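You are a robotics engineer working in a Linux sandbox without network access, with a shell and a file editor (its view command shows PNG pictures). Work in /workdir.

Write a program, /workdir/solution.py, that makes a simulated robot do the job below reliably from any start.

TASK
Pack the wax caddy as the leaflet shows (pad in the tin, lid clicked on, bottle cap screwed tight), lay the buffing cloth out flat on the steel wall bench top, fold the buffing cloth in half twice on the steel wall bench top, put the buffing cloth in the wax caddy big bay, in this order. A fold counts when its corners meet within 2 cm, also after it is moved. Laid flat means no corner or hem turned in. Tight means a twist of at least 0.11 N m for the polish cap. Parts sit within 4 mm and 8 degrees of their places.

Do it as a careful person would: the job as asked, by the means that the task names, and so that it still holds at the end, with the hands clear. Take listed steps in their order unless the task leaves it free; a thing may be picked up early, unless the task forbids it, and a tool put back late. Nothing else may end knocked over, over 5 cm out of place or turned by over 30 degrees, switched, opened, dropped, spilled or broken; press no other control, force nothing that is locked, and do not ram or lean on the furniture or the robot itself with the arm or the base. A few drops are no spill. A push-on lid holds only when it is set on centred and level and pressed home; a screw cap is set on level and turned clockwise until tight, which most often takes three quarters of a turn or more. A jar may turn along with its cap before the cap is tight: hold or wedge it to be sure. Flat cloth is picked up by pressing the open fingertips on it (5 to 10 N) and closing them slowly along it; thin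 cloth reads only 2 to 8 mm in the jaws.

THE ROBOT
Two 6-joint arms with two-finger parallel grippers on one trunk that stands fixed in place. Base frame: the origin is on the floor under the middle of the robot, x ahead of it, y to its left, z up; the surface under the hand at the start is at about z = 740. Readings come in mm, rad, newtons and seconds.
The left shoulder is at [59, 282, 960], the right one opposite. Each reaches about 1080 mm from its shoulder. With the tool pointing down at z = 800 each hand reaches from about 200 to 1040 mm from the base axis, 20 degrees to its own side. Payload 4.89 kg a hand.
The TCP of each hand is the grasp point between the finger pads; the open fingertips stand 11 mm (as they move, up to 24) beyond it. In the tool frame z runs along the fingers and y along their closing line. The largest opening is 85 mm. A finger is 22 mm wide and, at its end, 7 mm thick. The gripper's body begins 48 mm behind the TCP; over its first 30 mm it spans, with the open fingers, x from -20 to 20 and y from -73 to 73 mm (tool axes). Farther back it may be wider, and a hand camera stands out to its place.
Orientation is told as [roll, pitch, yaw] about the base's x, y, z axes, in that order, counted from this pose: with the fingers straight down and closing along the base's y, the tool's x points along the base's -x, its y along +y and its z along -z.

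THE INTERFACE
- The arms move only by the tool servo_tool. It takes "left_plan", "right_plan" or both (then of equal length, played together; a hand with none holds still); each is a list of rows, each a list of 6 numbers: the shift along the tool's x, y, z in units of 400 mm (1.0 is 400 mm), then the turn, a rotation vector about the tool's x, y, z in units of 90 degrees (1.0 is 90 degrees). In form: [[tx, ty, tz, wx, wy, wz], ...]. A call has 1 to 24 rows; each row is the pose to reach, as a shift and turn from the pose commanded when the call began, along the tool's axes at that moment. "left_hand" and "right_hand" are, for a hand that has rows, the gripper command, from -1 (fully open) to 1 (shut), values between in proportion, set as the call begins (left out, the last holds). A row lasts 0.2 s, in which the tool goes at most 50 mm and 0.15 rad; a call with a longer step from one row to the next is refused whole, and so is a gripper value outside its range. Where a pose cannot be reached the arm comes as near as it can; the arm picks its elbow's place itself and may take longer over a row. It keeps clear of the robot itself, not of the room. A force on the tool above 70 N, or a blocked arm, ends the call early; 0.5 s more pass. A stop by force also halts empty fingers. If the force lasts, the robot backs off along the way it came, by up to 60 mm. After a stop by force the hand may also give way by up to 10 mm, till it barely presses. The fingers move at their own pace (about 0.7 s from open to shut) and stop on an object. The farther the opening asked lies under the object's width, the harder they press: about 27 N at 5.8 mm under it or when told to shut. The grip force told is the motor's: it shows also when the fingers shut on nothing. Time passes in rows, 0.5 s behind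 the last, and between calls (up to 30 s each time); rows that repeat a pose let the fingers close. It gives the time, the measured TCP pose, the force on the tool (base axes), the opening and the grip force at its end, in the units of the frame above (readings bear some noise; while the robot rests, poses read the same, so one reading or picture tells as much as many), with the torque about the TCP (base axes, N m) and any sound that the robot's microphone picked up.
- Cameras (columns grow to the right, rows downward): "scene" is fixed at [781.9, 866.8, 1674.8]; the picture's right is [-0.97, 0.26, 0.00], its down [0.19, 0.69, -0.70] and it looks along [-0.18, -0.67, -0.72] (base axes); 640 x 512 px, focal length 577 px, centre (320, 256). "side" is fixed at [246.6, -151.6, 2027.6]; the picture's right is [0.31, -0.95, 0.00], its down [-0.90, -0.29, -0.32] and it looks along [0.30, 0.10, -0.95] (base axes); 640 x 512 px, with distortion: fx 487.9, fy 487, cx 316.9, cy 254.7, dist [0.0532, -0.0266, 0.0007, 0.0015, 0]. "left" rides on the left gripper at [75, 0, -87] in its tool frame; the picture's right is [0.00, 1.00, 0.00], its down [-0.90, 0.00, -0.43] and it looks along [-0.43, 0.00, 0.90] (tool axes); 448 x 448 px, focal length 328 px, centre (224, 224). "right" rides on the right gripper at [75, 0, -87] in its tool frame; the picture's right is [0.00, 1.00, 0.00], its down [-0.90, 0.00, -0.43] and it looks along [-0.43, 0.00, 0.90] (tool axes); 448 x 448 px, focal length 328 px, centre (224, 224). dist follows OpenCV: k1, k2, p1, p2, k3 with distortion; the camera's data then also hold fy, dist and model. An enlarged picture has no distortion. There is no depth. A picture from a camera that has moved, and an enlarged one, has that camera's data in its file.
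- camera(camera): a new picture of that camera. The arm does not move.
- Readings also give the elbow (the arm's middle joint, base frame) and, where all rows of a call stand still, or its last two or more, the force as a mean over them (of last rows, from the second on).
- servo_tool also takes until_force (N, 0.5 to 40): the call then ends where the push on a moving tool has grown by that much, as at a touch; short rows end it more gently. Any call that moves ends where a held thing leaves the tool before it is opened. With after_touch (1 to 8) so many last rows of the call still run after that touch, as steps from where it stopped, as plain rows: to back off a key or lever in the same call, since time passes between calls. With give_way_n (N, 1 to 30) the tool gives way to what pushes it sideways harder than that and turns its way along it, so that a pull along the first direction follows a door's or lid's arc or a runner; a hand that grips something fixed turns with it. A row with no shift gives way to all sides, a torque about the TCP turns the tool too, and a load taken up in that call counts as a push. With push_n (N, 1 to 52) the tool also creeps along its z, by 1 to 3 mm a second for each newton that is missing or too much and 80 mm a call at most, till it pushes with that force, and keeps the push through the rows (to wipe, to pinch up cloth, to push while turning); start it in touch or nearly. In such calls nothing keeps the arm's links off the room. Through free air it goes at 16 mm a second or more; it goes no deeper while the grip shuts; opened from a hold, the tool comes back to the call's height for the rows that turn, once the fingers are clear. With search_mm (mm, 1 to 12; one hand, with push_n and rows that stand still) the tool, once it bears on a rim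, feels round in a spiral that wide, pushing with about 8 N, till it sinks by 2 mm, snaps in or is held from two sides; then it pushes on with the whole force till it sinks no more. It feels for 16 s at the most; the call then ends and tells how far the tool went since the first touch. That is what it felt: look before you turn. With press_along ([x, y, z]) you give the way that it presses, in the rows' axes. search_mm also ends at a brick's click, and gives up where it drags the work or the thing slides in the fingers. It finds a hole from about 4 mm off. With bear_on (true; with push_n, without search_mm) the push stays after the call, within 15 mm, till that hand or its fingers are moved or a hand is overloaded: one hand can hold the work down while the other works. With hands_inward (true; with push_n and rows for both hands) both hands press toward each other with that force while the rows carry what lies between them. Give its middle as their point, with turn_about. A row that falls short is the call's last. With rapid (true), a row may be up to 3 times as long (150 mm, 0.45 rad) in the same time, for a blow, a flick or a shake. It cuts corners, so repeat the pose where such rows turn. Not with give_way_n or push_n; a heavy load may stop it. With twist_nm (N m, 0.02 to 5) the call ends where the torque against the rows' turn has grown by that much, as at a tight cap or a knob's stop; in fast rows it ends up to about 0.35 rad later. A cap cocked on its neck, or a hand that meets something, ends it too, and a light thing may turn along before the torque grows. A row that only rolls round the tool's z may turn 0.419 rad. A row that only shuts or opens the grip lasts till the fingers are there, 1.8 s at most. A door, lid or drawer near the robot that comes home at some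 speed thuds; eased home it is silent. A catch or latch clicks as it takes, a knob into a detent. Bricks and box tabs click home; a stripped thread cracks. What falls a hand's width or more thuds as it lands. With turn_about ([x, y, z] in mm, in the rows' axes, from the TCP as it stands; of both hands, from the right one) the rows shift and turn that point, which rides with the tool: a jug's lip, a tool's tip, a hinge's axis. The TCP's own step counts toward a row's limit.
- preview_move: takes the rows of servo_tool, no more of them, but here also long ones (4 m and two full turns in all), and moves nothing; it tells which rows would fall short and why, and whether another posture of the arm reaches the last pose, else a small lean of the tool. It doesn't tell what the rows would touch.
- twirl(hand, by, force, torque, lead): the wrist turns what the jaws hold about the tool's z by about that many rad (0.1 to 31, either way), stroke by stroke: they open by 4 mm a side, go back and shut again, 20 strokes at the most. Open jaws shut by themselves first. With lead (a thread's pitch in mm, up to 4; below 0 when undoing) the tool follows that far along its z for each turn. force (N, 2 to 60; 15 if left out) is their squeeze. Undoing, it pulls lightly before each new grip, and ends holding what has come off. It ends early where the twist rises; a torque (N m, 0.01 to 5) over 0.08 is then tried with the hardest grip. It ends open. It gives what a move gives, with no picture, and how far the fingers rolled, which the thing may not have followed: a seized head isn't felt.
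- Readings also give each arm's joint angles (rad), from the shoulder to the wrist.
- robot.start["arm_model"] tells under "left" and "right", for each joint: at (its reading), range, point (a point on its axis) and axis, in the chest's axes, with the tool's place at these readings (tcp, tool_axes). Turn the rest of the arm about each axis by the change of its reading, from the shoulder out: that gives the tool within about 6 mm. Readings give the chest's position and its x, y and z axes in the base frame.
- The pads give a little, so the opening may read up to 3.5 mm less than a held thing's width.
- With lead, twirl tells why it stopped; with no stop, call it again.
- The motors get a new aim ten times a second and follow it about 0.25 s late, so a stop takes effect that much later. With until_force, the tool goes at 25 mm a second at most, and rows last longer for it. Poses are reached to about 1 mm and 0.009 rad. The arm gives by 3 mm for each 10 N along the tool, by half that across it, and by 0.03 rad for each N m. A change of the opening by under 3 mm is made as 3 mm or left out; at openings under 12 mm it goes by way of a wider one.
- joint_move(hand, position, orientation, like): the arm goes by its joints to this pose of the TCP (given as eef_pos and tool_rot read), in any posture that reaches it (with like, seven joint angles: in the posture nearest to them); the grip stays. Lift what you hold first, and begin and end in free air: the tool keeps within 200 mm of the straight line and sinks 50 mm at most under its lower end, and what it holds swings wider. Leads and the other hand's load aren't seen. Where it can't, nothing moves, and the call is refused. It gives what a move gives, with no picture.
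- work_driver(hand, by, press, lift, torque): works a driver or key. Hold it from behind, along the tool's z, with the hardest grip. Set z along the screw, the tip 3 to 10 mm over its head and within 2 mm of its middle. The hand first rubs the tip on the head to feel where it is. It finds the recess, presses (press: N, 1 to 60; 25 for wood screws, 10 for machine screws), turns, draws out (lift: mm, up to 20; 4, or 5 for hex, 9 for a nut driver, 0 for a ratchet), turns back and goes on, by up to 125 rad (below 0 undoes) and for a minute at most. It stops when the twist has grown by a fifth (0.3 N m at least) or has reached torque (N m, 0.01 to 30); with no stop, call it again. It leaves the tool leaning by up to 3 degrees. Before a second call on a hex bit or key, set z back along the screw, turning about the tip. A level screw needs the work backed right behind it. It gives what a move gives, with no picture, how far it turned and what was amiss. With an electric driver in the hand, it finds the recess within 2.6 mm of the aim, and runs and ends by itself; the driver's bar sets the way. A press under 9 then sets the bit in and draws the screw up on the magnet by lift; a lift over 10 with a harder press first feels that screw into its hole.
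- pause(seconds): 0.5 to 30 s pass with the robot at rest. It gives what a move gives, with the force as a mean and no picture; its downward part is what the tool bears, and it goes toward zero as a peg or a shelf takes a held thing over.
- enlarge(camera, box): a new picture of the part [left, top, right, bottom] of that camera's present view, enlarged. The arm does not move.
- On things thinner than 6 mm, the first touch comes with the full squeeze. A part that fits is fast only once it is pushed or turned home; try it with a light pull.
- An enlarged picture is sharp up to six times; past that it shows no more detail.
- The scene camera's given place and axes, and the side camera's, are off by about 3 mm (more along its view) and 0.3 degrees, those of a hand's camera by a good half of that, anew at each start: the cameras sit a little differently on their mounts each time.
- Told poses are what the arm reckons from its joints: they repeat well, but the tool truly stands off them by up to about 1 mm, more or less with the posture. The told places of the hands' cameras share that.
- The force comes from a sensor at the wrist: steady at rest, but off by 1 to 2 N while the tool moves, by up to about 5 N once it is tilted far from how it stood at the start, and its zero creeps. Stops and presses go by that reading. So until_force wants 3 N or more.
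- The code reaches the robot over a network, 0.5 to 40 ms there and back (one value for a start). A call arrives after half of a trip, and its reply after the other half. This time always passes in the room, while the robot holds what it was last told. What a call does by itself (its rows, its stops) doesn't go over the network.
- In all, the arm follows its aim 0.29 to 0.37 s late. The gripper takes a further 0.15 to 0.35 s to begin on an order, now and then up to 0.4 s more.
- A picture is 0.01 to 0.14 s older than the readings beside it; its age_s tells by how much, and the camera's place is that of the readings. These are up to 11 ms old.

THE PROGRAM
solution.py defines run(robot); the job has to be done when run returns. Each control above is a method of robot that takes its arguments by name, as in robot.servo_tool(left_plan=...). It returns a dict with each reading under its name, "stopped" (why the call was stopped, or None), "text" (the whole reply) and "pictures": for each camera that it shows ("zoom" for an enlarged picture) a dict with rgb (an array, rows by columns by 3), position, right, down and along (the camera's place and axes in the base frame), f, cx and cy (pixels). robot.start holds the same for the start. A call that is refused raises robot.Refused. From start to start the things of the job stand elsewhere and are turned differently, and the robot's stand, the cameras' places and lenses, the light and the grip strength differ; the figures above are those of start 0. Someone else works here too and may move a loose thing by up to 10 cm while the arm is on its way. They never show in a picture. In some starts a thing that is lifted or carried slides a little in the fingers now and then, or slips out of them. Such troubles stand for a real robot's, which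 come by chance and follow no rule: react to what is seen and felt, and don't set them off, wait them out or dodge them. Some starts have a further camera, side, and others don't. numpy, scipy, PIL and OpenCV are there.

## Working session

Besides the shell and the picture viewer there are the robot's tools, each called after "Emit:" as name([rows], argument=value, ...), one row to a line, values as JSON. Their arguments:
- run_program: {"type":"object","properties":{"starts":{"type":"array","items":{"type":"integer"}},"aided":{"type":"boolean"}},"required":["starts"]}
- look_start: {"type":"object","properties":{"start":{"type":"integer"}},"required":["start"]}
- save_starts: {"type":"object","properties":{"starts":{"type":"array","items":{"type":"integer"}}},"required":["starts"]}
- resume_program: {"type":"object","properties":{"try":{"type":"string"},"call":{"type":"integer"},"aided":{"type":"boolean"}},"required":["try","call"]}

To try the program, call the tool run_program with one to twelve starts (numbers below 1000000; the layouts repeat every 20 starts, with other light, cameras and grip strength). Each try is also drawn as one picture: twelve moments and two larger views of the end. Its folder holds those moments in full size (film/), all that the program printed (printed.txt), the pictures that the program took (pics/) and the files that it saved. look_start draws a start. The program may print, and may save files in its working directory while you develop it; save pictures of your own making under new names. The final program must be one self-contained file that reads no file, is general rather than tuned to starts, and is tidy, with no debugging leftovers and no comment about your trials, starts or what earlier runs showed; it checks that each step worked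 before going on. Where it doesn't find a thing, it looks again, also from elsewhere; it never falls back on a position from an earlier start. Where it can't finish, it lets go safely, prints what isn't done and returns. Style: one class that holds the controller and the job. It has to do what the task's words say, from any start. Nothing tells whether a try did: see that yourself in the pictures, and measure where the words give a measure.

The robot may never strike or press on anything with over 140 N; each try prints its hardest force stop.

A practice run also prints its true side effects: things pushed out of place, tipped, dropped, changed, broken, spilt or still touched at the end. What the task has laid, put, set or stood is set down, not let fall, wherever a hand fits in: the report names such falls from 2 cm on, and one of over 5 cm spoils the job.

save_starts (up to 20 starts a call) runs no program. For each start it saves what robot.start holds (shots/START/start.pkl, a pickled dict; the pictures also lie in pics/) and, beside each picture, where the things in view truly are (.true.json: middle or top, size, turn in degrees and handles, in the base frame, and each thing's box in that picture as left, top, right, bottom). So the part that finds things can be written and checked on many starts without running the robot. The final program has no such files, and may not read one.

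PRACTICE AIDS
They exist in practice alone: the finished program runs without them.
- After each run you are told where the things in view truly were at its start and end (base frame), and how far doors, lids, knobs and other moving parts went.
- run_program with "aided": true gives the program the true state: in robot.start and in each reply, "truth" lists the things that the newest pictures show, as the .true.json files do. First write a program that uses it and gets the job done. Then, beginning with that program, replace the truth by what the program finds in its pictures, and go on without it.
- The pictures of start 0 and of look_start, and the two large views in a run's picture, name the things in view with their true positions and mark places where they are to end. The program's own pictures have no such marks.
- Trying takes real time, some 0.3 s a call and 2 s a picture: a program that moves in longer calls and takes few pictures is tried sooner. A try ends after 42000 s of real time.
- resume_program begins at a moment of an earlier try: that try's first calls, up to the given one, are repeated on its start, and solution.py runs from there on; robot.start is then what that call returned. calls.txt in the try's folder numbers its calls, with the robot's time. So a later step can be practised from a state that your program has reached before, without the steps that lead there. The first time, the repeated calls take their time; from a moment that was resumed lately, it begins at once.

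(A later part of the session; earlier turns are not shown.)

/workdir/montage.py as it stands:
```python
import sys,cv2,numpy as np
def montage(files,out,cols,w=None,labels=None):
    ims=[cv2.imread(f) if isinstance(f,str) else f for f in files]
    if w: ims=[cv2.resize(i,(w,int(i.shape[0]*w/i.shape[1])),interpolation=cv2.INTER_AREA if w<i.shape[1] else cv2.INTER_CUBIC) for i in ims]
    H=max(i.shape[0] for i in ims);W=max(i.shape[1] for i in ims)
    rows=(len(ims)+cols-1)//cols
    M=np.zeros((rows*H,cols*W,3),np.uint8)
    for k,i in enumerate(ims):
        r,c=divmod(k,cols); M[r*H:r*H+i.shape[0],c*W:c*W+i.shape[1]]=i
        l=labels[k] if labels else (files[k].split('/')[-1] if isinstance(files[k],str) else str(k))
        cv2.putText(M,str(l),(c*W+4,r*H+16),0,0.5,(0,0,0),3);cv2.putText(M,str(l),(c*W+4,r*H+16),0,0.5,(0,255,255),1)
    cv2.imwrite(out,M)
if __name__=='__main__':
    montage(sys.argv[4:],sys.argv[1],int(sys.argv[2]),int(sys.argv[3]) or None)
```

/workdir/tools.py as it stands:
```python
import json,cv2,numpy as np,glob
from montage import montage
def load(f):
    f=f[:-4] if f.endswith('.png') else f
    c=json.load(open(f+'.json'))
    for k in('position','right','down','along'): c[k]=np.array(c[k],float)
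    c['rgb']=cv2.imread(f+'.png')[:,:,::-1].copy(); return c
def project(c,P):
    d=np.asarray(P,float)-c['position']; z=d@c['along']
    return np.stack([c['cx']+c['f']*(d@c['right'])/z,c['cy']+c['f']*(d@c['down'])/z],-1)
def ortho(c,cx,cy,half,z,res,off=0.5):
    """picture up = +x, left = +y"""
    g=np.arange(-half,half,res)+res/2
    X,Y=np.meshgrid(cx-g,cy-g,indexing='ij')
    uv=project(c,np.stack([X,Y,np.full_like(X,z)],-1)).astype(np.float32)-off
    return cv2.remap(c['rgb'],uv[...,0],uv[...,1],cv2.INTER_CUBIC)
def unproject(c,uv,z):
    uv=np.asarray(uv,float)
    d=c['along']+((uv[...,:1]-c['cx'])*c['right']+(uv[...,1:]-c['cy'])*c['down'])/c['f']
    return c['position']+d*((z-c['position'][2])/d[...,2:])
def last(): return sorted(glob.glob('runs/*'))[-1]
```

View /workdir/v/a.png

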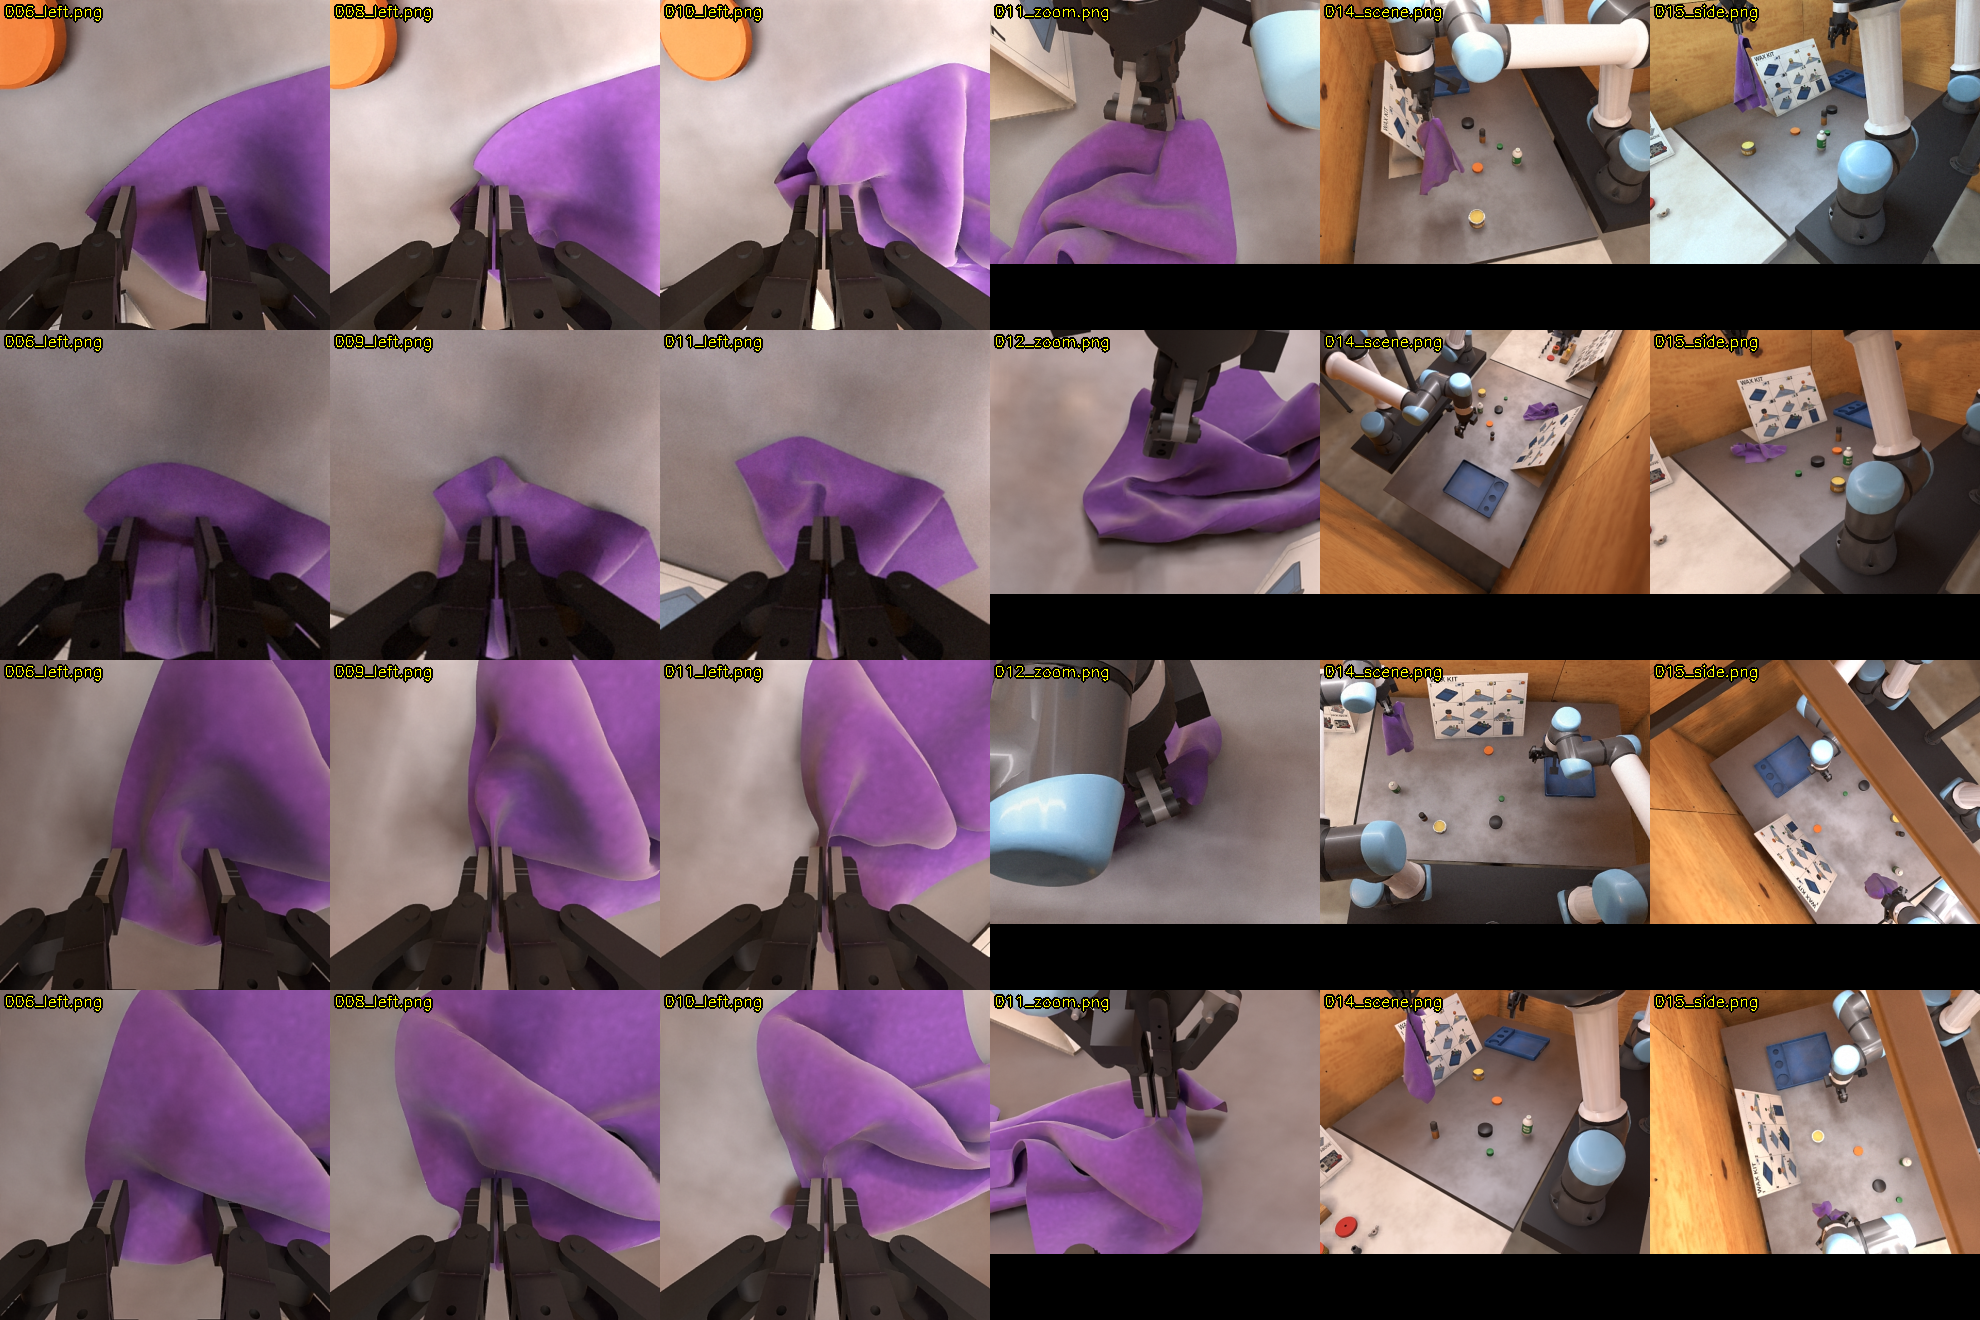

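```bash
cd /workdir
python3 -c "
from tools import *
ims=[]
for s in range(20):
    c=load(f'shots/{s}/pics/000_left'); T={t['name']:t for t in json.load(open(f'shots/{s}/pics/000_left.true.json'))['things']}
    t=T['buffing cloth']; cx,cy=t['centre'][:2]; cx-=10
    im=ortho(c,cx,cy,150,743,0.8)[...,::-1].copy()
    for k,p in enumerate(t['own_corners']):
        q=unproject(c,project(c,p),743)
        u=int((cy+150-q[1])/.8); v=int((cx+150-q[0])/.8); cv2.circle(im,(u,v),4,(0,255,0),1); cv2.putText(im,str(k),(u+5,v),0,.5,(0,255,0),1)
    ims.append(im)
montage(ims,'v/a.png',5)
"
```

```text
(no output)
```

View /workdir/v/a.png

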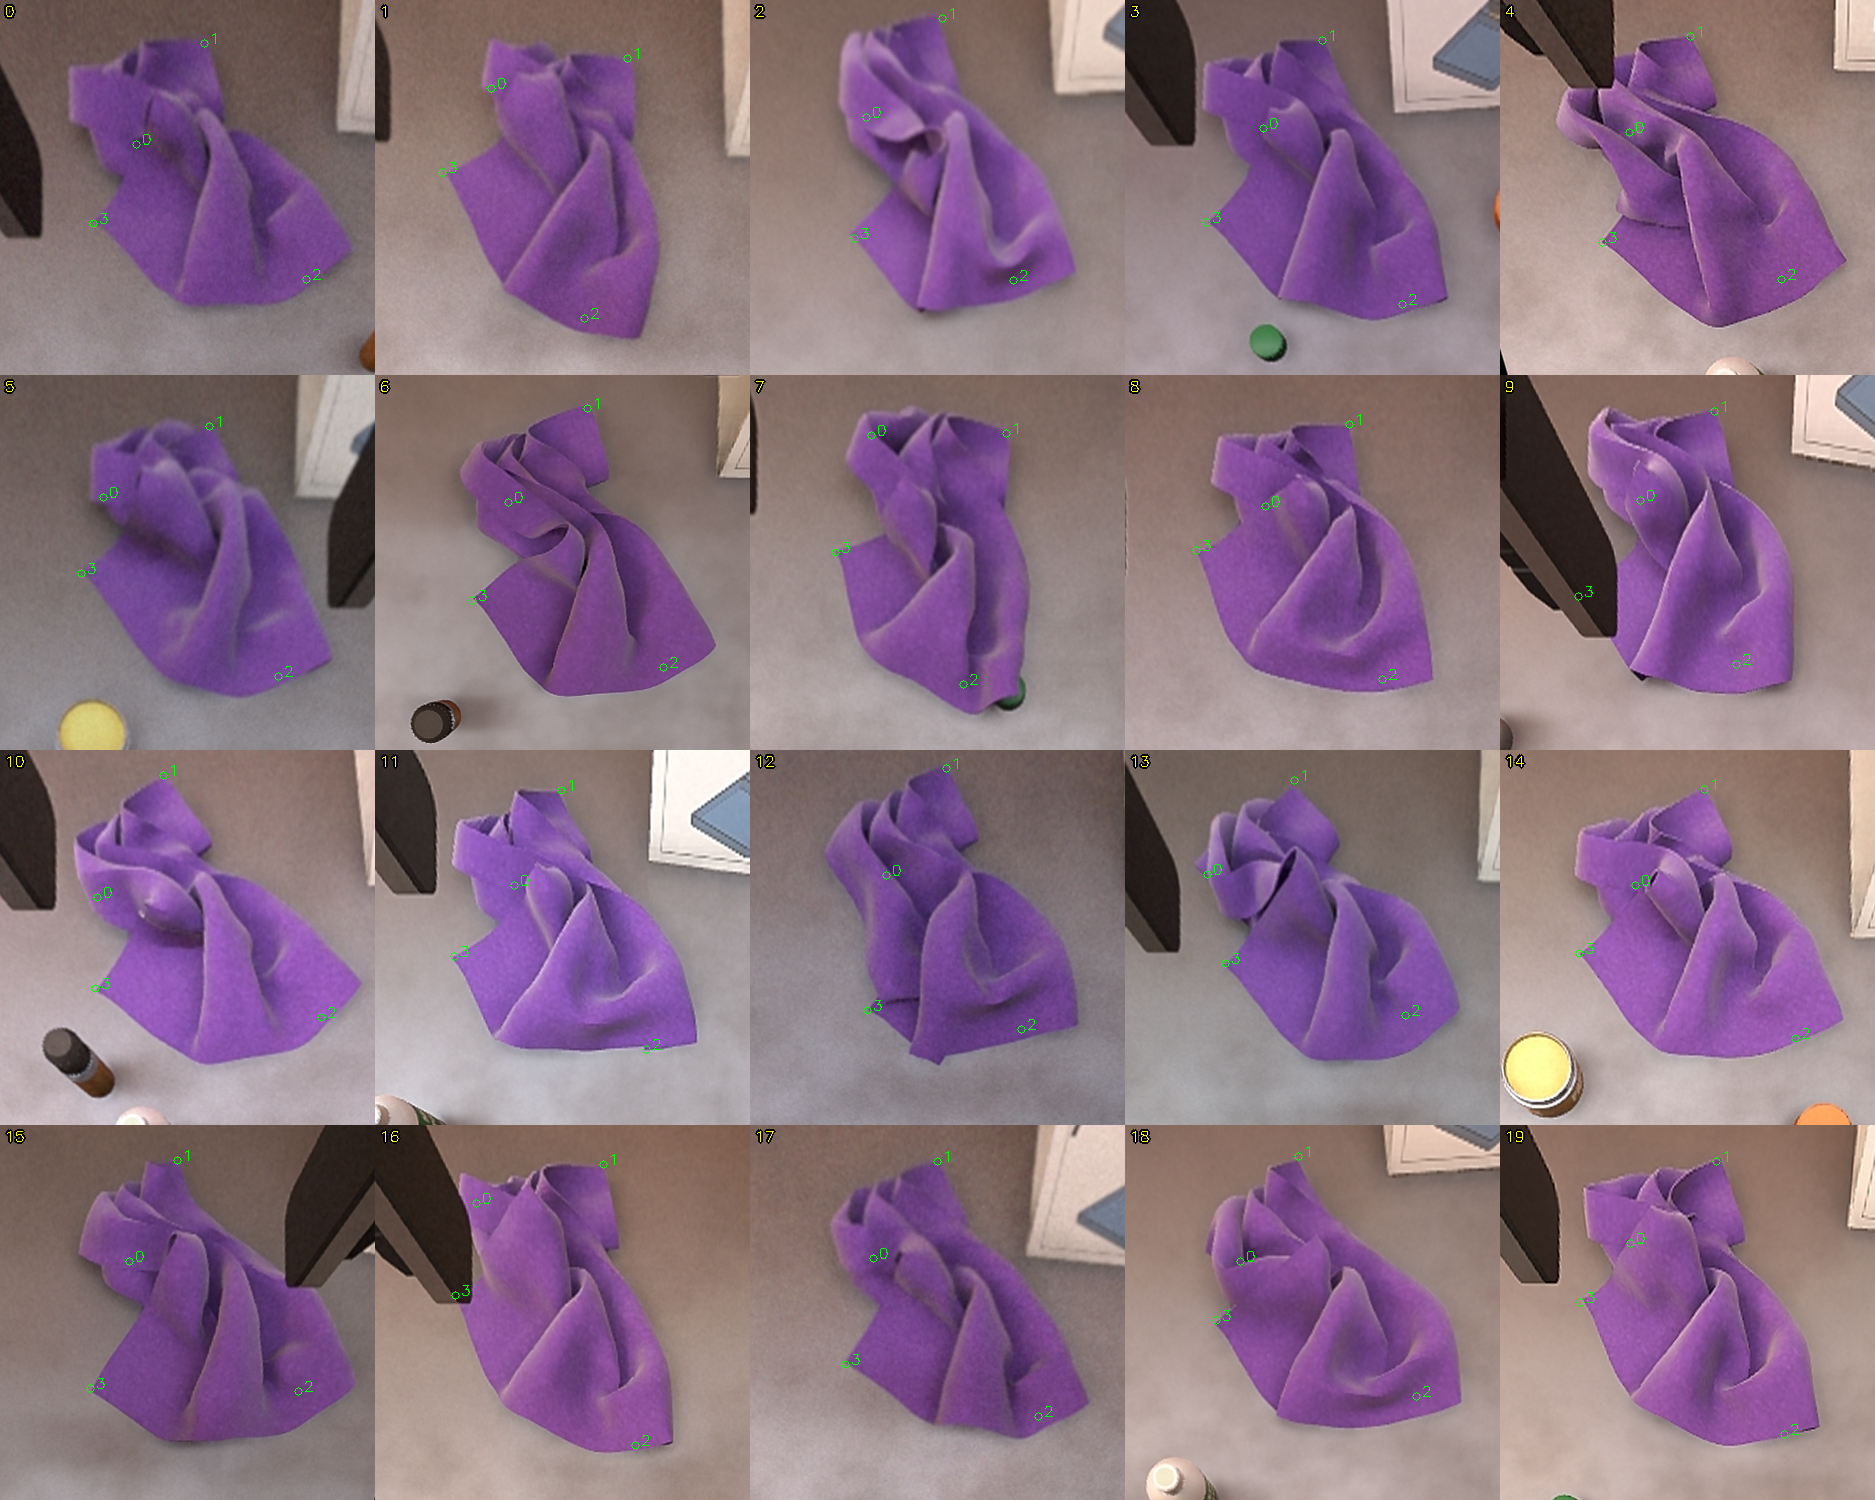

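```bash
cd /workdir
cat > src/10_motion.py <<'E'
class WaxKitJob:
    """Controller and job. A pose is [x, y, z, roll, pitch, yaw] in the base frame (mm, rad)."""

    def __init__(self, robot):
        self.robot = robot
        self.state = {}
        self.note(robot.start)

    # ------------------------------------------------------------------ readings

    def note(self, reply):
        self.state.update(reply)
        return reply

    def pose(self, hand):
        """The measured pose, its yaw counted within the range of the last joint."""
        roll, pitch, yaw = self.state[hand + "_tool_rot"]
        heading = -SIDE[hand] * self.state[hand + "_joint angles"][0]
        return np.array([*self.state[hand + "_eef_pos"], roll, pitch, heading + self.wrap(yaw - heading)])

    def force(self, hand):
        return np.array(self.state[hand + "_contact_force"])

    def opening(self, hand):
        return self.state[hand + "_opening"]

    @staticmethod
    def wrap(angle, period=2 * np.pi):
        return (angle + period / 2) % period - period / 2

    @staticmethod
    def unit(vector):
        return np.asarray(vector, float) / max(np.linalg.norm(vector), 1e-9)

    @staticmethod
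    def axes(pose):
        return Rotation.from_euler("xyz", pose[3:]).as_matrix() @ DOWN

    @staticmethod
    def at(xy, z, yaw, pitch=0.0):
        return np.array([xy[0], xy[1], z, 0.0, pitch, yaw])

    @staticmethod
    def tip(opening):
        """How far the fingertips stand beyond the TCP at this opening."""
        return 24.3 - 57.15 + np.sqrt(57.15 ** 2 - (opening / 2 - 6) ** 2)

    @staticmethod
    def heading(hand, xy):
        """The yaw at which the last joint is in the middle of its range when the hand is at xy."""
        ray = np.asarray(xy[:2]) - ARM_BASE[hand]
        return np.arctan2(ray[1], ray[0]) + SIDE[hand] * np.arcsin(min(1.0, 134 / np.linalg.norm(ray)))

    # -------------------------------------------------------------------- motion

    def play(self, tracks, grips=None, **options):
        """Runs equally long lists of poses, one for each hand that moves."""
        for hand, width in (grips or {}).items():
            options[hand + "_hand"] = float(np.clip(1 - width / 42.5, -1, 1))
        done, total = 0, len(next(iter(tracks.values())))
        while True:
            starts = {hand: self.pose(hand) for hand in tracks}
            count = min(24, total - done)
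            while count > 1 and any(abs(t[done + count - 1][5] - starts[h][5]) > 3.0 for h, t in tracks.items()):
                count -= 1
            for hand, track in tracks.items():
                back = self.axes(starts[hand]).T
                options[hand + "_plan"] = [
                    [*map(float, back @ (pose[:3] - starts[hand][:3]) / 400),
                     *map(float, Rotation.from_matrix(back @ self.axes(pose)).as_rotvec() / (np.pi / 2))]
                    for pose in track[done:done + count]]
            reply = self.note(self.robot.servo_tool(**options))
            done += count
            if done == total or reply["stopped"]:
                return reply
            tracks = self.bridged(tracks, done, options.get("rapid", False))
            total = len(next(iter(tracks.values())))

    def bridged(self, tracks, done, rapid):
        """The tracks with rows added where a hand lags too far behind its next row."""
        rows = self.between({h: self.pose(h) for h in tracks}, {h: t[done] for h, t in tracks.items()},
                            140 if rapid else 48, 0.42 if rapid else 0.14)
        return {hand: track[:done] + rows[hand] + track[done + 1:] for hand, track in tracks.items()}

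    @staticmethod
    def between(starts, ends, step, turn):
        count = max(max(np.linalg.norm((ends[h] - starts[h])[:3]) / step,
                        np.linalg.norm((ends[h] - starts[h])[3:]) / turn) for h in starts)
        count = max(1, int(np.ceil(count)))
        return {h: list(np.linspace(starts[h], ends[h], count + 1)[1:]) for h in starts}

    def follow(self, paths, step=45.0, turn=0.14, hold=0, grips=None, **options):
        """Moves one or both hands through their waypoints in straight lines."""
        tracks = {hand: [] for hand in paths}
        last = {hand: self.pose(hand) for hand in paths}
        for index in range(len(next(iter(paths.values())))):
            ends = {hand: np.array(path[index], float) for hand, path in paths.items()}
            for hand, rows in self.between(last, ends, step, turn).items():
                tracks[hand] += rows
            last = ends
        return self.play({h: t + [t[-1]] * hold for h, t in tracks.items()}, grips, **options)

    def move(self, hand, *poses, grip=None, **options):
        return self.follow({hand: poses}, grips=None if grip is None else {hand: grip}, **options)

    def fly(self, paths, grips=None):
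        """A brisk move of empty hands through free air."""
        return self.follow(paths, step=90.0, turn=0.36, hold=1, grips=grips, rapid=True)

    def stand(self, grips, rows=1, **options):
        """Sets the grip of hands that stand still."""
        return self.play({hand: [self.pose(hand)] * rows for hand in grips}, grips, **options)

    def raised(self, hand, z):
        pose = self.pose(hand)
        pose[2] = max(pose[2], z)
        return pose

E
cat > src/00_head.py <<'E'
import cv2
import numpy as np
from scipy.optimize import least_squares
from scipy.spatial.transform import Rotation

HANDS = ("left", "right")
SIDE = {"left": 1, "right": -1}
ARM_BASE = {"left": np.array([60.0, 420.0]), "right": np.array([60.0, -420.0])}
DOWN = np.diag([-1.0, 1.0, -1.0])
TABLE = 740.0


E
cat > src/20_camera.py <<'E'
    # ------------------------------------------------------------------- cameras

    def picture(self, camera, box=None):
        if box is None:
            return self.note(self.robot.camera(camera=camera))["pictures"][camera]
        return self.note(self.robot.enlarge(camera=camera, box=[int(round(b)) for b in box]))["pictures"]["zoom"]

    @staticmethod
    def project(pic, points):
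        """Pixel coordinates (column, row) of points of the base frame."""
        ray = np.asarray(points, float) - pic["position"]
        depth = np.maximum(ray @ pic["along"], 1e-3)
        return np.stack([pic["cx"] + pic["f"] * (ray @ pic["right"]) / depth,
                         pic["cy"] + pic["f"] * (ray @ pic["down"]) / depth], -1) - 0.5

    @staticmethod
    def unproject(pic, pixels, z):
        """The points (x, y) at height z that these pixels show."""
        pixels = np.asarray(pixels, float) + 0.5
        ray = pic["along"] + ((pixels[..., :1] - pic["cx"]) * pic["right"]
                              + (pixels[..., 1:] - pic["cy"]) * pic["down"]) / pic["f"]
        return (pic["position"] + ray * (z - pic["position"][2]) / ray[..., 2:])[..., :2]

E
cat > src/dev.py <<'E'

import time, json
class Dev(WaxKitJob):
    def __init__(s, robot):
        super().__init__(robot); s.T0=time.time(); s.f=open('log.txt','a')
        if 'left_eef_pos' not in s.state: s.note(robot.pause(seconds=.5))
    def log(s,*a):
        np.set_printoptions(precision=1,suppress=True,linewidth=250)
        print('[%4.0f %5.1f]'%(time.time()-s.T0,s.state['t']),*a,file=s.f,flush=True)
    def truth(s,name):
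        for t in s.state.get('truth',[]):
            if t['name']==name: return t
    def say(s,tag,hands=HANDS):
        st=s.state
        s.log(tag,*[f"| {h[0]} {st[h+'_eef_pos']} F{st[h+'_contact_force']} o{st[h+'_opening']} g{st[h+'_grip_force']}" for h in hands],(st['stopped'] or '')[:70],[l for l in st['text'].split('\n') if 'heard' in l] or '')
    def keep(s,name,pic):
        cv2.imwrite(name+'.png',pic['rgb'][:,:,::-1])
        d={k:(v.tolist() if isinstance(v,np.ndarray) else v) for k,v in pic.items() if k!='rgb'}; d['cloth']=s.truth('buffing cloth')
        json.dump(d,open(name+'.json','w'))
    def corners(s,tag=''):
        c=s.truth('buffing cloth')
        if c is None: s.log(tag,'no cloth truth'); return None
        s.log(tag,[[int(v) for v in p] for p in c['own_corners']],c['lies_open'],c['top_z']); return np.array(c['own_corners'])
    def sweep(s):
        s.picture('scene'); T={t['name']:t for t in s.robot.start['truth']}; T.update({t['name']:t for t in s.state['truth']})
        s.bench=np.array(T['steel wall bench top']['top'][:2]); edge=s.bench[0]-390
        P=[np.array(T[n]['centre'][:2]) for n in ('paste wax tin','polish bottle','detail brush','applicator pad','wax tin lid','polish cap') if n in T]
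        D=[T[n]['size'][0] for n in ('paste wax tin','polish bottle','detail brush','applicator pad','wax tin lid','polish cap') if n in T]
        s.fly({'right':[s.at([500,-450],1000,0)],'left':[s.at([500,300],1000,0)]},{'left':10})
        for k in np.argsort([p[0] for p in P]):
            p=P[k]
            if p[1]>s.bench[1]+500: continue
            if p[1]<-120 and p[0]>600: continue
            a=[p[0]+D[k]/2+16,p[1]]; b=[edge+5,p[1]]
            s.follow({'left':[s.raised('left',870),s.at(a,870,0),s.at(a,870,0),s.at(a,770,0),s.at(a,770,0),s.at(b,770,0),s.at(b,770,0),s.at(b,870,0)]},step=80,turn=.4,rapid=True)
        s.log('swept')
E
cat > mk.sh <<'E'
#!/bin/bash
cd /workdir
if [ -n "$1" ]; then cat src/[0-8]*.py src/dev.py $1 > solution.py; else cat src/[0-9]*.py > solution.py; fi
python3 -m py_compile solution.py && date
E
chmod +x mk.sh
cat > exp.py <<'E'
def cloth_points(s,pic):
    im=cv2.GaussianBlur(pic['rgb'],(3,3),0).astype(int); m=(im[...,2]-im[...,1]>18)&(im[...,0]-im[...,1]>4)&(im[...,2]>1.25*im[...,1])&(im[...,0]>1.12*im[...,1])
    n,lab,st,_=cv2.connectedComponentsWithStats(m.astype(np.uint8)); m=lab==1+np.argmax(st[1:,4])
    v,u=np.nonzero(m); return s.unproject(pic,np.c_[u,v],742)
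def look(s,name,xy,hand='left'):
    other='right' if hand=='left' else 'left'
    s.fly({hand:[s.raised(hand,900),s.at([xy[0]+50,xy[1]],1180,0,.22)],other:[s.raised(other,900),s.at([450,380*SIDE[other]],1000,0)]},{hand:85})
    pic=s.picture(hand); s.keep(name,pic); s.keep(name+'z',s.picture(hand,[64,0,384,320])); return cloth_points(s,pic),s.corners(name)
def pinch(s,spots,g):
    s.fly({h:[s.at(xy,max(900,min(s.pose(h)[2],950)),yaw),s.at(xy,830,yaw)] for h,(xy,yaw) in spots.items()},{h:g for h in spots})
    s.follow({h:[s.at(xy,745+s.tip(g),yaw)] for h,(xy,yaw) in spots.items()},step=25)
    s.stand({h:g for h in spots},rows=3,push_n=7); s.say('press')
    s.stand({h:0 for h in spots},rows=2,push_n=7); s.say('shut')
    if any(s.state[h+'_grip_force']<15 for h in spots):
        s.stand({h:0 for h in spots},rows=4); s.say('shut2')
def release(s,hands,g,mode):
    if mode==0:
        s.stand({h:0 for h in hands},rows=2,push_n=3); s.say('down')
        s.stand({h:g for h in hands},rows=2,push_n=3); s.say('open')
    else:
        s.stand({h:g+10 for h in hands}); s.say('open')
    s.follow({h:[s.raised(h,830)] for h in hands},step=25)
def pair(s,a,b,inside,A,B):
    if a[1]<b[1]: a,b=b,a
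    u=s.unit(a-b); n=np.array([u[1],-u[0]]); sg=1 if n@(inside-a)>0 else -1; n=n*sg
    e=np.arctan2(u[1],u[0])
    return {'left':(a-u*A+n*B,e-np.pi),'right':(b+u*A+n*B,e)},sg
def spread(s,spots,sg,g,mode,yc,name):
    pinch(s,spots,g)
    d=np.linalg.norm(spots['left'][0]-spots['right'][0])
    x0=s.bench[0]+60 if sg>0 else s.bench[0]-380
    def both(x,z,d): return {h:s.at([x,yc+SIDE[h]*d/2],z,-SIDE[h]*np.pi/2) for h in HANDS}
    mid=both(s.bench[0]-150,1090,d*.97)
    s.follow({h:[s.raised(h,860),mid[h]] for h in HANDS},step=40); s.say('lifted')
    s.follow({h:[p] for h,p in both(s.bench[0]-150,1090,400).items()},step=5,until_force=3); s.say('taut')
    d=np.linalg.norm(s.pose('left')[:2]-s.pose('right')[:2]); s.log('width',d)
    s.keep(name+'_hang',s.picture('scene')); s.corners('hang')
    d-=12
    way=[both(x0,1090,d),both(x0,1010,d),both(x0-sg*300,800,d),both(x0-sg*370,770,d)]
    s.follow({h:[w[h] for w in way] for h in HANDS},step=35); s.say('laid'); s.picture('left'); s.corners('laid')
    release(s,HANDS,g,mode)
    return np.array([x0-sg*240,yc])
def run(robot):
    s=Dev(robot); k=LAY[tuple(int(v) for v in [t for t in robot.start['truth'] if t['name']=='buffing cloth'][0]['centre'][:2])]
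    g,A,B=[(30,13,20),(30,13,8),(40,16,24)][k%3]; mode=(k//3)%2; s.log('variant',k,g,A,B,mode)
    s.sweep(); yc=s.bench[1]+60
    P,C=look(s,'a0',s.truth('buffing cloth')['centre'])
    goal=np.array([s.bench[0]-270,yc-110]); u=s.unit(goal-P.mean(0))
    apex=P[np.argmax(P@s.unit([-.5,-.87]))]; b=s.unit(P[np.linalg.norm(P-apex,axis=1)<40].mean(0)-apex)
    yaw=s.wrap(np.arctan2(b[1],b[0])-np.pi/2,np.pi)
    pinch(s,{'left':(apex+b*24,yaw)},36)
    s.move('left',s.raised('left',785),s.at(goal,785,yaw),s.at(goal,770,yaw),step=35); s.say('dragged')
    release(s,['left'],36,1)
    P,C=look(s,'a1',goal+[110,110])
    apex=P[np.argmax(P@u)]
    spots,sg=pair(s,apex,C[3,:2],P.mean(0),16,22)
    c=spread(s,spots,sg,36,mode,yc,'a1')
    P,C=look(s,'a2',c)
    spots,sg=pair(s,C[0,:2],C[1,:2],P.mean(0),A,B)
    c=spread(s,spots,sg,g,mode,yc,'a2')
    P,C=look(s,'a3',c)
E
python3 - <<'E'
import json
L={}
for s in range(20):
    t=[t for t in json.load(open(f'/workdir/shots/{s}/pics/000_left.true.json'))['things'] if t['name']=='buffing cloth'][0]
    L[tuple(int(v) for v in t['centre'][:2])]=s
open('/workdir/src/dev.py','a').write('LAY=%r\n'%L)
E
cat > mock.py <<'E'
"""crude offline smoke test: rows are checked and followed, pictures are the start's"""
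import pickle,json,sys,runpy,os,numpy as np,copy
from scipy.spatial.transform import Rotation as R
D=np.diag([-1.,1,-1])
class Robot:
    class Refused(Exception): pass
    def __init__(s,k):
        s.start=pickle.load(open(f'/workdir/shots/{k}/start.pkl','rb')); T={}
        for c in s.start['pictures']:
            for t in json.load(open(f'/workdir/shots/{k}/pics/000_{c}.true.json'))['things']: T[t['name']]=t
        s.start['truth']=list(T.values()); s.st={k:copy.deepcopy(v) for k,v in s.start.items() if k!='pictures'}; s.n=0
    def out(s,**k): s.n+=1; return {**copy.deepcopy(s.st),'pictures':{},**k}
    def camera(s,camera): return s.out(pictures={camera:s.start['pictures'][camera]})
    def enlarge(s,camera,box): return s.out(pictures={'zoom':s.start['pictures'][camera]})
    def pause(s,seconds): s.st['t']+=seconds; return s.out()
    def servo_tool(s,**k):
        n=0
        for h in('left','right'):
            rows=k.get(h+'_plan')
            if h+'_hand' in k: assert rows and -1<=k[h+'_hand']<=1; s.st[h+'_opening']=(1-k[h+'_hand'])*42.5
            if not rows: continue
            n=len(rows); assert 1<=n<=24
            p0=np.array(s.st[h+'_eef_pos']); R0=R.from_euler('xyz',s.st[h+'_tool_rot']).as_matrix()@D; prev=np.zeros(6); m=3 if k.get('rapid') else 1
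            for r in np.array(rows):
                a=(R.from_rotvec(prev[3:]*np.pi/2).inv()*R.from_rotvec(r[3:]*np.pi/2)).magnitude()
                assert np.linalg.norm(r[:3]-prev[:3])*400<=50*m,('step',r,prev)
                assert a<=.15*m or (a<=.419 and not np.any(r[:5])),('turn',a); prev=r
            s.st[h+'_eef_pos']=[round(float(v),1) for v in p0+R0@r[:3]*400]
            s.st[h+'_tool_rot']=R.from_matrix(R0@R.from_rotvec(r[3:]*np.pi/2).as_matrix()@D).as_euler('xyz').tolist()
            ray=np.array(s.st[h+'_eef_pos'][:2])-[60,420 if h=='left' else -420]; sd=1 if h=='left' else -1
            s.st[h+'_joint angles'][0]=-sd*(np.arctan2(ray[1],ray[0])+sd*np.arcsin(min(1,134/np.linalg.norm(ray))))
        s.st['t']+=n*.2+.5; return s.out()
os.makedirs('/tmp/mock',exist_ok=True); os.chdir('/tmp/mock'); os.system('rm -f log.txt')
r=Robot(int(sys.argv[1]) if len(sys.argv)>1 else 0); runpy.run_path('/workdir/solution.py')['run'](r); print('mock ok',r.n,'calls',round(r.st['t']),'s')
E
./mk.sh exp.py; python3 mock.py 0
```

```text
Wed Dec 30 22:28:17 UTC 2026
mock ok 55 calls 98 s
```

```bash
cd /workdir; ls
```

```text
__pycache__
exp.py
mk.sh
mock.py
montage.py
pics
runs
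shots
show_truth.py
solution.py
src
start0
tools.py
v
```

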